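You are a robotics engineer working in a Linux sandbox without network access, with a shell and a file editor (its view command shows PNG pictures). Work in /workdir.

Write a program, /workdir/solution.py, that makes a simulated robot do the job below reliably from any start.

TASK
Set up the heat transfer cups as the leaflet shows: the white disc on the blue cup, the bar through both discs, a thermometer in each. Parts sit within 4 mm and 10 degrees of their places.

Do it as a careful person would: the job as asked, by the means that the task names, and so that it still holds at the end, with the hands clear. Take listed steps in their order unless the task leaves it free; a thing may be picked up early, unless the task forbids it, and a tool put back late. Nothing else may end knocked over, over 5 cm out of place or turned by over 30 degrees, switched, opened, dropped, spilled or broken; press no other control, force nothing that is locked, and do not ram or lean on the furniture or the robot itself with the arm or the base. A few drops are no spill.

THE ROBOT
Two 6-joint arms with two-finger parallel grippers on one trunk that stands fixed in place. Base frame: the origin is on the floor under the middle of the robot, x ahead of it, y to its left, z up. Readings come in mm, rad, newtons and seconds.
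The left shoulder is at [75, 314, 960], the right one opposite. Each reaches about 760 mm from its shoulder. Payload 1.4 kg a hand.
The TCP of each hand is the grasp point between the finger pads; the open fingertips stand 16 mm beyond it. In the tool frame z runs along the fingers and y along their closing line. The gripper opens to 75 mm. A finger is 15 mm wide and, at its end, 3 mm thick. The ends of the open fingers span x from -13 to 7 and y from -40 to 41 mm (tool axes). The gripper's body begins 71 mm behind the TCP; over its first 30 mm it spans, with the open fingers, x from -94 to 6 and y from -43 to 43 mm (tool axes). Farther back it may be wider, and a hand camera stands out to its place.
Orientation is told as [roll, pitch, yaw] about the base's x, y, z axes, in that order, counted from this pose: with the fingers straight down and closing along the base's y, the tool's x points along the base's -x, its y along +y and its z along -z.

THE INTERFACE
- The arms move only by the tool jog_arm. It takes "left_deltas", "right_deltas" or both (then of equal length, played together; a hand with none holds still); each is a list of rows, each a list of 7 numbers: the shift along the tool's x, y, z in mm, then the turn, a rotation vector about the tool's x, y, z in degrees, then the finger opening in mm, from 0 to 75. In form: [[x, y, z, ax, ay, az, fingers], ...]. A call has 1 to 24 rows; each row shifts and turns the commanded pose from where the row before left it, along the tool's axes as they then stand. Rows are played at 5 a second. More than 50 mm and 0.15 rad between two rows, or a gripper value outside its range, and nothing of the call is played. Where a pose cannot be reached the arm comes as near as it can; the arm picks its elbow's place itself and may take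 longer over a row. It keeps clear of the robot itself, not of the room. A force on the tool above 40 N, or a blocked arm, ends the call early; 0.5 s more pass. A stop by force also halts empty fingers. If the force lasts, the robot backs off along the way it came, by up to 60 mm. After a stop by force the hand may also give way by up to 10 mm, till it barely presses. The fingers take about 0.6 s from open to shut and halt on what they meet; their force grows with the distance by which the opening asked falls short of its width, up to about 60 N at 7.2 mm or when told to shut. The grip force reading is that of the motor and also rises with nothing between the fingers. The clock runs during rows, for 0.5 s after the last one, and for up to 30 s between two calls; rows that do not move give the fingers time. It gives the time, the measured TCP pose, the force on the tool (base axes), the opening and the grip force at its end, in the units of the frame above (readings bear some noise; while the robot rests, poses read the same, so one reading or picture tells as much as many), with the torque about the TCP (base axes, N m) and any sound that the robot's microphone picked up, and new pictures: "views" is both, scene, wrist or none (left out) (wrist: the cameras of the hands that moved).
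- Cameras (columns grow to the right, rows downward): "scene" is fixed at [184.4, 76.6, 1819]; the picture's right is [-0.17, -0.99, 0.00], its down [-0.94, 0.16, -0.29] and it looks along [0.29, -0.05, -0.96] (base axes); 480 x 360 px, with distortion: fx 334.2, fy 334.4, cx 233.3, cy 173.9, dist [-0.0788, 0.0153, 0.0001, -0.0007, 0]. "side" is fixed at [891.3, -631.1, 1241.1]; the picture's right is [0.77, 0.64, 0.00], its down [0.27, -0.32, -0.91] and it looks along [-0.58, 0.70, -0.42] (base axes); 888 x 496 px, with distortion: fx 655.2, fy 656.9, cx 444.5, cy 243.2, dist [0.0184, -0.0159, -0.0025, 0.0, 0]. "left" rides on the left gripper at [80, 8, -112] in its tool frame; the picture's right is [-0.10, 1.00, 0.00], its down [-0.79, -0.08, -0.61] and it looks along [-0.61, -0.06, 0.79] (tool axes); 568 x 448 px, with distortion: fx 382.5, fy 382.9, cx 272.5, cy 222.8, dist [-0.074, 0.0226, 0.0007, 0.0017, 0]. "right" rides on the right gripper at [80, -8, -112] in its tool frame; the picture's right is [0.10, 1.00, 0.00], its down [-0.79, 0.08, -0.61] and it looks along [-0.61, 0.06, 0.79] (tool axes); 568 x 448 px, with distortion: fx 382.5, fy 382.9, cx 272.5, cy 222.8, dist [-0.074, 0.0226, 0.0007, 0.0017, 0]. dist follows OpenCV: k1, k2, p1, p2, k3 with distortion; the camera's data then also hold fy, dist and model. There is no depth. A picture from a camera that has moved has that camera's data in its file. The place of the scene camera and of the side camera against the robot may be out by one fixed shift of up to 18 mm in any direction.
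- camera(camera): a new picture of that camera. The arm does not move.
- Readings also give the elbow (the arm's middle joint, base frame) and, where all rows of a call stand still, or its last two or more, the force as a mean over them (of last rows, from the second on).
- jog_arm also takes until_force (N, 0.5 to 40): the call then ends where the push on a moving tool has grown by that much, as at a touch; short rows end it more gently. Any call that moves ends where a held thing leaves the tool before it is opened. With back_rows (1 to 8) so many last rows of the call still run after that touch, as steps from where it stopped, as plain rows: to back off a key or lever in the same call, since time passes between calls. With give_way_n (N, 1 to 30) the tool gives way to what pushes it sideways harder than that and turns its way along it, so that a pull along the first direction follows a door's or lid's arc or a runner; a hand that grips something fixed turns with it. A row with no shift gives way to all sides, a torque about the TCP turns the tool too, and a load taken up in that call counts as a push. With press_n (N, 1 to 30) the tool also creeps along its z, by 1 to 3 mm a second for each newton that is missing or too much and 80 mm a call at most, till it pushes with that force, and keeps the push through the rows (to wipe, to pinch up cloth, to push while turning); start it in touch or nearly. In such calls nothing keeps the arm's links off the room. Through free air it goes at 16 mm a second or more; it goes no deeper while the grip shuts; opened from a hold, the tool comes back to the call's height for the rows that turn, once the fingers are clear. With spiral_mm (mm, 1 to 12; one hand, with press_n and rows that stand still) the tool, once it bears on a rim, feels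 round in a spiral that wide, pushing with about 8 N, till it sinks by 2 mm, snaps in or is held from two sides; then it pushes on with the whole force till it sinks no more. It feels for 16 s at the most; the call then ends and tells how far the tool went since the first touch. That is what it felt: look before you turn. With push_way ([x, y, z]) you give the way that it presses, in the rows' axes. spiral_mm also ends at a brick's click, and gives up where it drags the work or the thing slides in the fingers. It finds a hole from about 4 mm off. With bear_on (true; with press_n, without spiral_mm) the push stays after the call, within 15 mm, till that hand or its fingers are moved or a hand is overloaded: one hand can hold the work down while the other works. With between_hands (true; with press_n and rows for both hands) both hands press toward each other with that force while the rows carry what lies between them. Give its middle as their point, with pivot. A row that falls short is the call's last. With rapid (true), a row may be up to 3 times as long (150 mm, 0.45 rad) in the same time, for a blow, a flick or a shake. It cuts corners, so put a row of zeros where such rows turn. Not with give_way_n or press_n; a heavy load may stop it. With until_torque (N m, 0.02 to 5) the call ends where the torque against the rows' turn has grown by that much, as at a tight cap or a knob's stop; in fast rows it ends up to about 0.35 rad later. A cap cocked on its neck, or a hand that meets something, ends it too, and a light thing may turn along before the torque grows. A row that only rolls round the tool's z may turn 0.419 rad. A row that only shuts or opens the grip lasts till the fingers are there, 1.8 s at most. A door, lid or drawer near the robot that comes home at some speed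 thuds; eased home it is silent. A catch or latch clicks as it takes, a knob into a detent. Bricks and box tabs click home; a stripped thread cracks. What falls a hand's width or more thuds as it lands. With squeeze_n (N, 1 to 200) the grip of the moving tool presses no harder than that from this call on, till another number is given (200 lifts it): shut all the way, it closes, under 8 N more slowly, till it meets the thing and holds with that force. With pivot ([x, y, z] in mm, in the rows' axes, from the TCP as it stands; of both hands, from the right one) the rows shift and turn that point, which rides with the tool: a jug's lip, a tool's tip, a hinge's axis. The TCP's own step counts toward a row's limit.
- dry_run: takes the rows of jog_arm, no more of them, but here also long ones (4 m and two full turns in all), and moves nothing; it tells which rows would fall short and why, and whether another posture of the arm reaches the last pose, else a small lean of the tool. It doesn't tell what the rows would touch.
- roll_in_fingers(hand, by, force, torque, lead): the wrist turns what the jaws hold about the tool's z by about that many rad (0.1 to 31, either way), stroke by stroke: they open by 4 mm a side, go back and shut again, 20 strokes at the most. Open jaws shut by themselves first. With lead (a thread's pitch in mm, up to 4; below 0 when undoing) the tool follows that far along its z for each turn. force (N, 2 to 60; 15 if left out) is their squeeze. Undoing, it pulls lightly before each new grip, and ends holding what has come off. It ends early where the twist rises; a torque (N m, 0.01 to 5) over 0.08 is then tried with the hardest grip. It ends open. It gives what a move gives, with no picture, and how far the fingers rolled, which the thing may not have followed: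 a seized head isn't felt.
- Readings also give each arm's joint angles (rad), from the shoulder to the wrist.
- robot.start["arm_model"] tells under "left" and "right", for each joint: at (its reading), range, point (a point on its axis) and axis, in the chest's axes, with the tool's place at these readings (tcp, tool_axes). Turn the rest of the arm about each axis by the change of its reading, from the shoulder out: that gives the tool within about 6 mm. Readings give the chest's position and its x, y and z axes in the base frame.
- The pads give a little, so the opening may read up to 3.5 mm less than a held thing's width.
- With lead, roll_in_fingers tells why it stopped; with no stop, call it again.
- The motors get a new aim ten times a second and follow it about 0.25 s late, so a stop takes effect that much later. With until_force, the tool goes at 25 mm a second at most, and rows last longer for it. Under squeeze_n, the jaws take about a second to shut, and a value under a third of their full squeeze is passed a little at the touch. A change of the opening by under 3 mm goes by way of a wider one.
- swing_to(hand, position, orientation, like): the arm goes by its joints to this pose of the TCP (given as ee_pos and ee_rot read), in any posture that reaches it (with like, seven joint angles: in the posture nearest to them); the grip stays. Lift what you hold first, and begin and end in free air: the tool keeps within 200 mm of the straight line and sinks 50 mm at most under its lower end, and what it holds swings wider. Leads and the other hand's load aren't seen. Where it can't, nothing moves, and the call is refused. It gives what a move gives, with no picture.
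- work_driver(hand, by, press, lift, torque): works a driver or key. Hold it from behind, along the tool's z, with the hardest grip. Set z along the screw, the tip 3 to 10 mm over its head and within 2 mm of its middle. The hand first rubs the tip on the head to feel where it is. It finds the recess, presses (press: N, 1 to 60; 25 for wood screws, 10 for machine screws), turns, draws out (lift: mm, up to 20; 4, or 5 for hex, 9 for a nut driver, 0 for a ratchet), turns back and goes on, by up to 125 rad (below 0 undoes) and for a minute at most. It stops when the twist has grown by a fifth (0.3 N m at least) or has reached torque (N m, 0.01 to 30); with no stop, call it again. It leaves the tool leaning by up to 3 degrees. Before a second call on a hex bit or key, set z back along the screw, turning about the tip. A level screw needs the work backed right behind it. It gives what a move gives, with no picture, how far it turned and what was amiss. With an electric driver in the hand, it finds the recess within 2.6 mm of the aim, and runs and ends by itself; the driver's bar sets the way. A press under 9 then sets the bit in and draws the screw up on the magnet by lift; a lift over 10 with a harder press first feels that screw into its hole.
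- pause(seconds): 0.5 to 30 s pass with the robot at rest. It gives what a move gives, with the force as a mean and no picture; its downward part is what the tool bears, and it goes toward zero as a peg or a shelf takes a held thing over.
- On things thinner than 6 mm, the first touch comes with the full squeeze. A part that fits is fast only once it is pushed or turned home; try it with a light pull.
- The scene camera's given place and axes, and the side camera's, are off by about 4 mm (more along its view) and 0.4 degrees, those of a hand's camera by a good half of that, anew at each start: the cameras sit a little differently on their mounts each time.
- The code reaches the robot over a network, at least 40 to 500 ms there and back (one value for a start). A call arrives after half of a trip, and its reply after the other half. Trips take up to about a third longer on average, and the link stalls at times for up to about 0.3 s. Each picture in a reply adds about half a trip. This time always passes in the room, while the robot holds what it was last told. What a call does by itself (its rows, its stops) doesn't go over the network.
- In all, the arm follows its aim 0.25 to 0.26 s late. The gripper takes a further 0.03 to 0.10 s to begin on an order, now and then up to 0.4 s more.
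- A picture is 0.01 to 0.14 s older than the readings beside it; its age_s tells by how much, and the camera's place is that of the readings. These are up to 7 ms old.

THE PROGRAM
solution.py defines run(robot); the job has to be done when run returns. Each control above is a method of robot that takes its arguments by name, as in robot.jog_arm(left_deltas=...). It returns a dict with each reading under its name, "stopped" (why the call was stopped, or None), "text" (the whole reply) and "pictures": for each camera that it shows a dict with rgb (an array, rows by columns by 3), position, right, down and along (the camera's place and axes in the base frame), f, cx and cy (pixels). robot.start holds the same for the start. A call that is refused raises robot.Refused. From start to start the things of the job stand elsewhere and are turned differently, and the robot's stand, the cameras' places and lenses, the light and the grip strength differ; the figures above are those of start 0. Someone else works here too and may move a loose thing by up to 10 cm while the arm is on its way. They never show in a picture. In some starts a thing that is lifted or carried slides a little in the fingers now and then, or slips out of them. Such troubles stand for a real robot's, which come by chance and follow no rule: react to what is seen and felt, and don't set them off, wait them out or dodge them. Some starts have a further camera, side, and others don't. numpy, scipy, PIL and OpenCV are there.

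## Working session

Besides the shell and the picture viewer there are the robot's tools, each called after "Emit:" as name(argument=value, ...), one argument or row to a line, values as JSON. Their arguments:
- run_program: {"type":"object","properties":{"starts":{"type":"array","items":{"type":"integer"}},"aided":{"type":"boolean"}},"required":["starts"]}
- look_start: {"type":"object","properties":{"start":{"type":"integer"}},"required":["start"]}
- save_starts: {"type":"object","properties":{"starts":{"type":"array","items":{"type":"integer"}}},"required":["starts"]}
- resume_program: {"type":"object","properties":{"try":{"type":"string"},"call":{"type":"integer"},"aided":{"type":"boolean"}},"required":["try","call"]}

Start 0 reads:
time: 0.0
left_ee_pos: [229.2, 497.4, 1026.2]
left_ee_rot: [0.005, 0.0, 0.009]
left_contact_force: [0.3, -0.6, 0.0]
left_moment: [0.02, -0.04, -0.01]
left_opening: 74.9
left_gripper_force: 0.0
left_joint angles: [-0.745, 0.08, 0.0, 1.557, 1.499, 1.574, -0.737]
left_elbow: [90.1, 328.0, 1222.9]
right_ee_pos: [287.4, -419.9, 995.8]
right_ee_rot: [-0.005, 0.017, -0.009]
right_contact_force: [0.0, 0.3, 0.1]
right_moment: [0.01, 0.02, 0.04]
right_opening: 74.9
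right_gripper_force: 0.1
right_joint angles: [-0.41, 0.106, 0.0, 1.655, 1.395, 1.583, -0.401]
right_elbow: [104.1, -318.9, 1221.9]
chest position: [-0.1, 0.0, 959.9]
chest axes: [[1.0, -0.0002, 0.0], [0.0002, 1.0, 0.0], [0.0, 0.0, 1.0]]
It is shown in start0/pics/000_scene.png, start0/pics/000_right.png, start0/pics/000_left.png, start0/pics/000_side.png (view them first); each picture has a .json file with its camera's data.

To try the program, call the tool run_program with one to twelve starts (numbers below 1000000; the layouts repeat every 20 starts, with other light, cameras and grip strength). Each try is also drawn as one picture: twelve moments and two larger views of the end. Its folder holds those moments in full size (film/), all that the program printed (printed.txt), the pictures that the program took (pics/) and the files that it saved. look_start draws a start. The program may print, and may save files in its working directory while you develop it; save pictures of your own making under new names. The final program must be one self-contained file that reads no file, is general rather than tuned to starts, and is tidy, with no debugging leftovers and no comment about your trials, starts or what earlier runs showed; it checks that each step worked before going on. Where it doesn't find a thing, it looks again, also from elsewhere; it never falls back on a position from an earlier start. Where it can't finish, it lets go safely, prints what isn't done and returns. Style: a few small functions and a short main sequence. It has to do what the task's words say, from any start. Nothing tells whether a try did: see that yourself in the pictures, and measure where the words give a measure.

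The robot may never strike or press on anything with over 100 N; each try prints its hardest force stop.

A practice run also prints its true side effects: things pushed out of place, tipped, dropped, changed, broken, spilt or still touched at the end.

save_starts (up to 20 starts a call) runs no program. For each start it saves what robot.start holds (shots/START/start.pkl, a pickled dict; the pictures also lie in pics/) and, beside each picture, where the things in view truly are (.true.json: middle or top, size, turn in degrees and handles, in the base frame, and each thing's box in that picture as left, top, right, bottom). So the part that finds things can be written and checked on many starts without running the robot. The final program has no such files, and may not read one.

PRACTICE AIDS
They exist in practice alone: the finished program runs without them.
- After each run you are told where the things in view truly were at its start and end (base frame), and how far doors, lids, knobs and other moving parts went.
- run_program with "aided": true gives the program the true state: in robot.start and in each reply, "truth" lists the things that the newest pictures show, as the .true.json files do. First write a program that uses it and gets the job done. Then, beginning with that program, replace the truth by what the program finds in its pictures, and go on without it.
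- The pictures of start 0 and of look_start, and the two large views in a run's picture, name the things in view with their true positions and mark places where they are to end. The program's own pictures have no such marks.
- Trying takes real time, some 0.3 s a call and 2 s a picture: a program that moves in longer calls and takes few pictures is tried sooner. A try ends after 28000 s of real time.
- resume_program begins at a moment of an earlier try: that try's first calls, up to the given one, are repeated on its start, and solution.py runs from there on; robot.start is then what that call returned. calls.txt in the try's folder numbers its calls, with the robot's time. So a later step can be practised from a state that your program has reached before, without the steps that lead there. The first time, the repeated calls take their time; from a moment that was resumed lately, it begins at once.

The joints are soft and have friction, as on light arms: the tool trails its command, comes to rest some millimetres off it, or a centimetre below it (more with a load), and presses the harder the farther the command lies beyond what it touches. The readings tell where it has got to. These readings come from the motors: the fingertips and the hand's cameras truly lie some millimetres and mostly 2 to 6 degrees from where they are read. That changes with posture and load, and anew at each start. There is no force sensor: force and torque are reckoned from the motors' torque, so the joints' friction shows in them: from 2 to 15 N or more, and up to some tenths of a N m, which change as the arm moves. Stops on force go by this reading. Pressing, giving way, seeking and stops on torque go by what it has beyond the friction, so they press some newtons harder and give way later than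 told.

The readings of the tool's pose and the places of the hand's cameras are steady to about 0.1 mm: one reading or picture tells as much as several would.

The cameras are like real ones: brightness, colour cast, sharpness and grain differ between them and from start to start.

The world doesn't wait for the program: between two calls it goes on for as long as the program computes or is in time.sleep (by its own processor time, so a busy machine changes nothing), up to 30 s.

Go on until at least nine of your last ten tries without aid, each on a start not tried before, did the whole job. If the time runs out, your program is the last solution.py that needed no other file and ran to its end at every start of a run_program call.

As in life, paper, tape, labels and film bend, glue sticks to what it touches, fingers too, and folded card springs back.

```bash
cd /workdir; ls -laR . | head -60; for f in start0/pics/*.json; do echo $f; cat $f; echo; done; nproc; free -g; python3 -V; pip list 2>/dev/null
```

```text
.:
total 16
drwxr-xr-x  4 agent agent 4096 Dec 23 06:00 .
drwxr-xr-x 22 root  root  4096 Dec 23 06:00 ..
drwxr-xr-x  2 agent agent 4096 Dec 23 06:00 pics
drwxr-xr-x  3 agent agent 4096 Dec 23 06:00 start0

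./pics:
total 8
drwxr-xr-x 2 agent agent 4096 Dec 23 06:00 .
drwxr-xr-x 4 agent agent 4096 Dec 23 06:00 ..

./start0:
total 12
drwxr-xr-x 3 agent agent 4096 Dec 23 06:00 .
drwxr-xr-x 4 agent agent 4096 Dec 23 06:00 ..
drwxr-xr-x 2 agent agent 4096 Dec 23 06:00 pics

./start0/pics:
total 1516
drwxr-xr-x 2 agent agent   4096 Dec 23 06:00 .
drwxr-xr-x 3 agent agent   4096 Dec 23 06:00 ..
-rw-r--r-- 1 agent agent    273 Jan  1  1970 000_left.json
-rw-r--r-- 1 agent agent 335202 Jan  1  1970 000_left.png
-rw-r--r-- 1 agent agent    274 Jan  1  1970 000_right.json
-rw-r--r-- 1 agent agent 336333 Jan  1  1970 000_right.png
-rw-r--r-- 1 agent agent    275 Jan  1  1970 000_scene.json
-rw-r--r-- 1 agent agent 256211 Jan  1  1970 000_scene.png
-rw-r--r-- 1 agent agent    272 Jan  1  1970 000_side.json
-rw-r--r-- 1 agent agent 589858 Jan  1  1970 000_side.png
start0/pics/000_left.json
{"position": [148.9, 503.9, 1138.1], "right": [0.0886, 0.996, 0.0046], "down": [0.7876, -0.0729, 0.6118], "along": [0.6098, -0.0506, -0.7909], "f": 382.5, "cx": 272.5, "cy": 222.8, "fy": 382.9, "dist": [-0.074, 0.0226, 0.0007, 0.0017, 0], "model": "radial", "age_s": 0.025}
start0/pics/000_right.json
{"position": [209.2, -426.0, 1108.3], "right": [-0.0884, 0.9961, -0.0049], "down": [0.7988, 0.0738, 0.5971], "along": [0.5951, 0.049, -0.8022], "f": 382.5, "cx": 272.5, "cy": 222.8, "fy": 382.9, "dist": [-0.074, 0.0226, 0.0007, 0.0017, 0], "model": "radial", "age_s": 0.029}
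start0/pics/000_scene.json
{"position": [184.4, 76.6, 1819.0], "right": [-0.1719, -0.9851, 0.0], "down": [-0.9415, 0.1642, -0.2944], "along": [0.2901, -0.0506, -0.9557], "f": 334.2, "cx": 233.3, "cy": 173.9, "fy": 334.4, "dist": [-0.0788, 0.0153, 0.0001, -0.0007, 0], "model": "radial", "age_s": 0.023}
start0/pics/000_side.json
{"position": [891.3, -631.1, 1241.1], "right": [0.7678, 0.6407, 0.0], "down": [0.2689, -0.3222, -0.9077], "along": [-0.5816, 0.6969, -0.4197], "f": 655.2, "cx": 444.5, "cy": 243.2, "fy": 656.9, "dist": [0.0184, -0.0159, -0.0025, 0.0, 0], "model": "radial", "age_s": 0.043}
2
               total        used        free      shared  buff/cache   available
Mem:               3           0           3           0           0           3
Swap:              0           0           0
Python 3.13.15
```

View /workdir/start0/pics/000_scene.png

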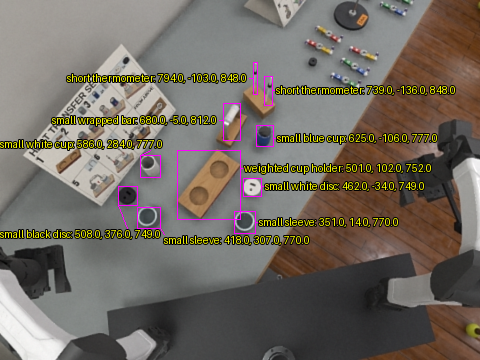

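View /workdir/start0/pics/000_side.png

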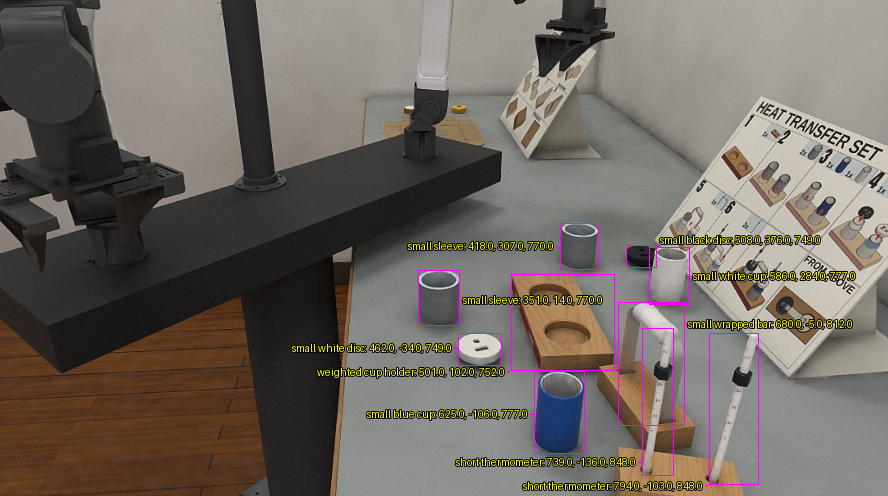

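View /workdir/start0/pics/000_left.png

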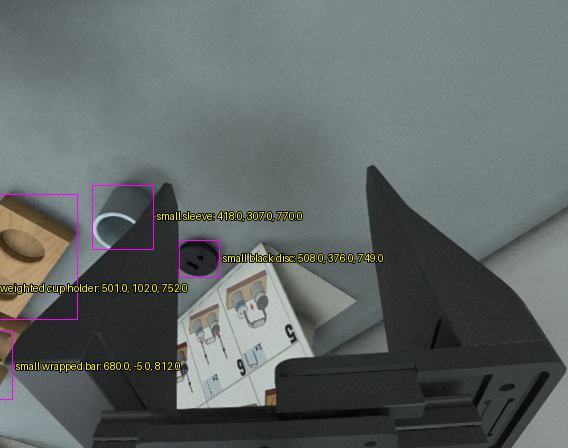

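View /workdir/start0/pics/000_right.png

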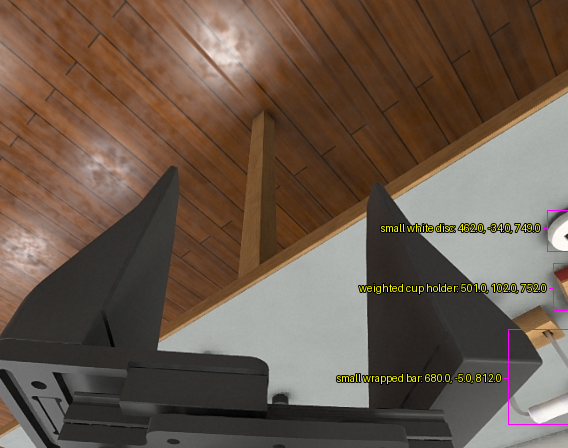

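Emit:
save_starts(
  starts=[0,1,2,3,4,5,6,7,8,9,10,11,12,13,14,15,16,17,18,19],
)

```text
shots/0: start.pkl, pics/000_scene.true.json, pics/000_right.true.json, pics/000_left.true.json, pics/000_side.true.json
shots/1: start.pkl, pics/000_scene.true.json, pics/000_right.true.json, pics/000_left.true.json, pics/000_side.true.json
shots/2: start.pkl, pics/000_scene.true.json, pics/000_right.true.json, pics/000_left.true.json, pics/000_side.true.json
shots/3: start.pkl, pics/000_scene.true.json, pics/000_right.true.json, pics/000_left.true.json, pics/000_side.true.json
shots/4: start.pkl, pics/000_scene.true.json, pics/000_right.true.json, pics/000_left.true.json, pics/000_side.true.json
shots/5: start.pkl, pics/000_scene.true.json, pics/000_right.true.json, pics/000_left.true.json, pics/000_side.true.json
shots/6: start.pkl, pics/000_scene.true.json, pics/000_right.true.json, pics/000_left.true.json, pics/000_side.true.json
shots/7: start.pkl, pics/000_scene.true.json, pics/000_right.true.json, pics/000_left.true.json, pics/000_side.true.json
shots/8: start.pkl, pics/000_scene.true.json, pics/000_right.true.json, pics/000_left.true.json, pics/000_side.true.json
shots/9: start.pkl, pics/000_scene.true.json, pics/000_right.true.json, pics/000_left.true.json, pics/000_side.true.json
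shots/10: start.pkl, pics/000_scene.true.json, pics/000_right.true.json, pics/000_left.true.json, pics/000_side.true.json
shots/11: start.pkl, pics/000_scene.true.json, pics/000_right.true.json, pics/000_left.true.json, pics/000_side.true.json
shots/12: start.pkl, pics/000_scene.true.json, pics/000_right.true.json, pics/000_left.true.json, pics/000_side.true.json
shots/13: start.pkl, pics/000_scene.true.json, pics/000_right.true.json, pics/000_left.true.json, pics/000_side.true.json
shots/14: start.pkl, pics/000_scene.true.json, pics/000_right.true.json, pics/000_left.true.json, pics/000_side.true.json
shots/15: start.pkl, pics/000_scene.true.json, pics/000_right.true.json, pics/000_left.true.json, pics/000_side.true.json
shots/16: start.pkl, pics/000_scene.true.json, pics/000_right.true.json, pics/000_left.true.json, pics/000_side.true.json
shots/17: start.pkl, pics/000_scene.true.json, pics/000_right.true.json, pics/000_left.true.json, pics/000_side.true.json
shots/18: start.pkl, pics/000_scene.true.json, pics/000_right.true.json, pics/000_left.true.json, pics/000_side.true.json
shots/19: start.pkl, pics/000_scene.true.json, pics/000_right.true.json, pics/000_left.true.json, pics/000_side.true.json
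```

```bash
cd /workdir; ls -R shots | head -40
```

```text
shots:
0
1
10
11
12
13
14
15
16
17
18
19
2
3
4
5
6
7
8
9

shots/0:
pics
start.pkl

shots/0/pics:
000_left.json
000_left.png
000_left.true.json
000_right.json
000_right.png
000_right.true.json
000_scene.json
000_scene.png
000_scene.true.json
000_side.json
000_side.png
000_side.true.json
```

```bash
cd /workdir; cat shots/0/pics/000_scene.true.json; echo; python3 -c "
import pickle
d=pickle.load(open('shots/0/start.pkl','rb'))
for k,v in d.items():
    if k=='pictures':
        for c,p in v.items(): print(c,{a:(b if a!='rgb' else b.shape) for a,b in p.items()})
    else: print(k,':',v)
"; python3 -c "
import cv2,scipy,numpy,PIL;print(cv2.__version__,scipy.__version__,numpy.__version__,PIL.__version__)"; which gcc g++ cc
```

```text
{"time_s": 0.0, "things": [{"name": "weighted cup holder", "centre": [501.0, 102.0, 752.0], "size": [220.0, 96.0, 24.0], "yaw": -46.0, "tilt": 0, "foot_top_z": [740.0, 764.0], "box": [177, 150, 240, 219]}, {"name": "small sleeve", "centre": [351.0, 14.0, 770.0], "size": [60.0, 60.0, 60.0], "yaw": -15.0, "tilt": 0, "foot_top_z": [740.0, 800.0], "box": [234, 211, 255, 233]}, {"name": "small white cup", "centre": [586.0, 284.0, 777.0], "size": [49.0, 49.0, 75.0], "yaw": 159.0, "tilt": 0, "foot_top_z": [740.0, 815.0], "box": [140, 155, 160, 177]}, {"name": "small black disc", "centre": [508.0, 376.0, 749.0], "size": [58.0, 58.0, 19.0], "yaw": -45.0, "tilt": 0, "foot_top_z": [740.0, 759.0], "box": [118, 186, 137, 205]}, {"name": "small sleeve", "centre": [418.0, 307.0, 770.0], "size": [60.0, 60.0, 60.0], "yaw": -140.0, "tilt": 0, "foot_top_z": [740.0, 800.0], "box": [137, 207, 160, 228]}, {"name": "small blue cup", "centre": [625.0, -106.0, 777.0], "size": [49.0, 49.0, 75.0], "yaw": -58.0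, "tilt": 0, "foot_top_z": [740.0, 815.0], "box": [256, 125, 273, 146]}, {"name": "small white disc", "centre": [462.0, -34.0, 749.0], "size": [58.0, 58.0, 19.0], "yaw": -31.0, "tilt": 0, "foot_top_z": [740.0, 759.0], "box": [243, 178, 261, 196]}, {"name": "small wrapped bar", "centre": [680.0, -5.0, 812.0], "size": [97.0, 27.0, 129.0], "yaw": -37.0, "tilt": 0, "foot_top_z": [748.0, 877.0], "box": [223, 103, 240, 140]}, {"name": "short thermometer", "centre": [739.0, -136.0, 848.0], "size": [13.0, 15.0, 200.0], "yaw": -61.0, "tilt": 2, "foot_top_z": [748.0, 948.0], "box": [264, 76, 272, 105]}, {"name": "short thermometer", "centre": [794.0, -103.0, 848.0], "size": [13.0, 15.0, 200.0], "yaw": -61.0, "tilt": 2, "foot_top_z": [748.0, 948.0], "box": [253, 62, 257, 94]}]}
stopped : None
text : time: 0.0
left_ee_pos: [229.2, 497.4, 1026.2]
left_ee_rot: [0.005, 0.0, 0.009]
left_contact_force: [0.3, -0.6, 0.0]
left_moment: [0.02, -0.04, -0.01]
left_opening: 74.9
left_gripper_force: 0.0
left_joint angles: [-0.745, 0.08, 0.0, 1.557, 1.499, 1.574, -0.737]
left_elbow: [90.1, 328.0, 1222.9]
right_ee_pos: [287.4, -419.9, 995.8]
right_ee_rot: [-0.005, 0.017, -0.009]
right_contact_force: [0.0, 0.3, 0.1]
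right_moment: [0.01, 0.02, 0.04]
right_opening: 74.9
right_gripper_force: 0.1
right_joint angles: [-0.41, 0.106, 0.0, 1.655, 1.395, 1.583, -0.401]
right_elbow: [104.1, -318.9, 1221.9]
chest position: [-0.1, 0.0, 959.9]
chest axes: [[1.0, -0.0002, 0.0], [0.0002, 1.0, 0.0], [0.0, 0.0, 1.0]]
time : 0.0
left_ee_pos : [229.2, 497.4, 1026.2]
left_ee_rot : [0.005, 0.0, 0.009]
left_contact_force : [0.3, -0.6, 0.0]
left_moment : [0.02, -0.04, -0.01]
left_opening : 74.9
left_gripper_force : 0.0
left_joint angles : [-0.745, 0.08, 0.0, 1.557, 1.499, 1.574, -0.737]
left_elbow : [90.1, 328.0, 1222.9]
right_ee_pos : [287.4, -419.9, 995.8]
right_ee_rot : [-0.005, 0.017, -0.009]
right_contact_force : [0.0, 0.3, 0.1]
right_moment : [0.01, 0.02, 0.04]
right_opening : 74.9
right_gripper_force : 0.1
right_joint angles : [-0.41, 0.106, 0.0, 1.655, 1.395, 1.583, -0.401]
right_elbow : [104.1, -318.9, 1221.9]
chest position : [-0.1, 0.0, 959.9]
chest axes : [[1.0, -0.0002, 0.0], [0.0002, 1.0, 0.0], [0.0, 0.0, 1.0]]
scene {'position': array([ 184.4,   76.6, 1819. ]), 'right': array([-0.1719, -0.9851,  0.    ]), 'down': array([-0.9415,  0.1642, -0.2944]), 'along': array([ 0.2901, -0.0506, -0.9557]), 'f': 334.2, 'cx': 233.3, 'cy': 173.9, 'fy': 334.4, 'dist': array([-0.0788,  0.0153,  0.0001, -0.0007,  0.    ]), 'model': 'radial', 'age_s': 0.023, 'rgb': (360, 480, 3)}
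right {'position': array([ 209.2, -426. , 1108.3]), 'right': array([-0.0884,  0.9961, -0.0049]), 'down': array([0.7988, 0.0738, 0.5971]), 'along': array([ 0.5951,  0.049 , -0.8022]), 'f': 382.5, 'cx': 272.5, 'cy': 222.8, 'fy': 382.9, 'dist': array([-0.074 ,  0.0226,  0.0007,  0.0017,  0.    ]), 'model': 'radial', 'age_s': 0.029, 'rgb': (448, 568, 3)}
left {'position': array([ 148.9,  503.9, 1138.1]), 'right': array([0.0886, 0.996 , 0.0046]), 'down': array([ 0.7876, -0.0729,  0.6118]), 'along': array([ 0.6098, -0.0506, -0.7909]), 'f': 382.5, 'cx': 272.5, 'cy': 222.8, 'fy': 382.9, 'dist': array([-0.074 ,  0.0226,  0.0007,  0.0017,  0.    ]), 'model': 'radial', 'age_s': 0.025, 'rgb': (448, 568, 3)}
side {'position': array([ 891.3, -631.1, 1241.1]), 'right': array([0.7678, 0.6407, 0.    ]), 'down': array([ 0.2689, -0.3222, -0.9077]), 'along': array([-0.5816,  0.6969, -0.4197]), 'f': 655.2, 'cx': 444.5, 'cy': 243.2, 'fy': 656.9, 'dist': array([ 0.0184, -0.0159, -0.0025,  0.    ,  0.    ]), 'model': 'radial', 'age_s': 0.043, 'rgb': (496, 888, 3)}
arm_model : {'left': {'at': [-0.74595, 0.08063, 0.0, 1.55736, 1.49906, 1.57481, -0.73705], 'range': [[-2.58309, 3.01942], [-1.53589, 2.05949], [0.0, 0.0], [0.03491, 3.05433], [-1.53589, 1.53589], [0.03491, 3.10669], [-2.05949, 2.05949]], 'point': [[60.0, 300.0, -40.9], [74.7, 313.6, 0.0], [74.7, 313.6, 0.0], [90.3, 328.0, 263.1], [272.8, 496.6, 306.5], [302.1, 523.7, 232.7], [273.1, 497.1, 197.2]], 'axis': [[0.0, 0.0, -1.0], [-0.6787, 0.7344, 0.0], [0.0, 0.0, 0.0], [-0.6787, 0.7344, 0.0], [-0.6787, 0.7344, 0.0], [0.7344, 0.6787, 0.0045], [-0.0006, -0.006, 1.0]], 'slides': [False, False, False, False, False, False, False], 'tcp': [229.1, 497.5, 66.2], 'tool_axes': [[-1.0, -0.009, -0.0006], [-0.009, 0.9999, 0.006], [0.0006, 0.006, -1.0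]]}, 'right': {'at': [-0.41033, 0.10734, 0.0, 1.65387, 1.39487, 1.58232, -0.40125], 'range': [[-2.58309, 3.01942], [-1.53589, 2.05949], [0.0, 0.0], [0.03491, 3.05433], [-1.53589, 1.53589], [0.03491, 3.10669], [-2.05949, 2.05949]], 'point': [[60.0, -300.0, -40.9], [78.3, -308.0, 0.0], [78.3, -308.0, 0.0], [104.3, -319.2, 262.5], [335.3, -419.7, 275.1], [370.5, -435.1, 200.5], [333.7, -419.5, 165.8]], 'axis': [[0.0, 0.0, 1.0], [0.399, 0.917, 0.0], [0.0, 0.0, 0.0], [0.399, 0.917, 0.0], [0.399, 0.917, 0.0], [-0.9169, 0.3989, 0.0143], [-0.0177, -0.0048, -0.9998]], 'slides': [False, False, False, False, False, False, False], 'tcp': [287.4, -419.7, 35.6], 'tool_axes': [[-0.9998, 0.0092, 0.0177], [0.0091, 0.9999, -0.0049], [-0.0177, -0.0048, -0.9998]]}}
4.12.0 1.16.1 2.3.5 12.3.0which: no gcc in (/usr/local/sbin:/usr/local/bin:/usr/sbin:/usr/bin:/sbin:/bin)
which: no g++ in (/usr/local/sbin:/usr/local/bin:/usr/sbin:/usr/bin:/sbin:/bin)
which: no cc in (/usr/local/sbin:/usr/local/bin:/usr/sbin:/usr/bin:/sbin:/bin)
```

```bash
cd /workdir; mkdir -p v; python3 -c "
import cv2,numpy as np
for k in range(0,20,6):
    ims=[cv2.imread(f'shots/{i}/pics/000_scene.png') for i in range(k,min(k+6,20))]
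    print([i.shape for i in ims])
    ims=[cv2.resize(i,(640,480),interpolation=cv2.INTER_CUBIC) for i in ims]
    while len(ims)<6: ims.append(np.zeros_like(ims[0]))
    cv2.imwrite(f'v/scene{k}.png',np.vstack([np.hstack(ims[:3]),np.hstack(ims[3:])]))
im=cv2.imread('shots/0/pics/000_side.png')
cv2.imwrite('v/side0.png',cv2.resize(im[80:496,400:888],None,fx=3,fy=3,interpolation=cv2.INTER_CUBIC))
"
```

```text
[(360, 480, 3), (360, 480, 3), (360, 480, 3), (360, 480, 3), (360, 480, 3), (360, 480, 3)]
[(360, 480, 3), (360, 480, 3), (360, 480, 3), (360, 480, 3), (360, 480, 3), (360, 480, 3)]
[(360, 480, 3), (360, 480, 3), (360, 480, 3), (360, 480, 3), (360, 480, 3), (360, 480, 3)]
[(360, 480, 3), (360, 480, 3)]
```

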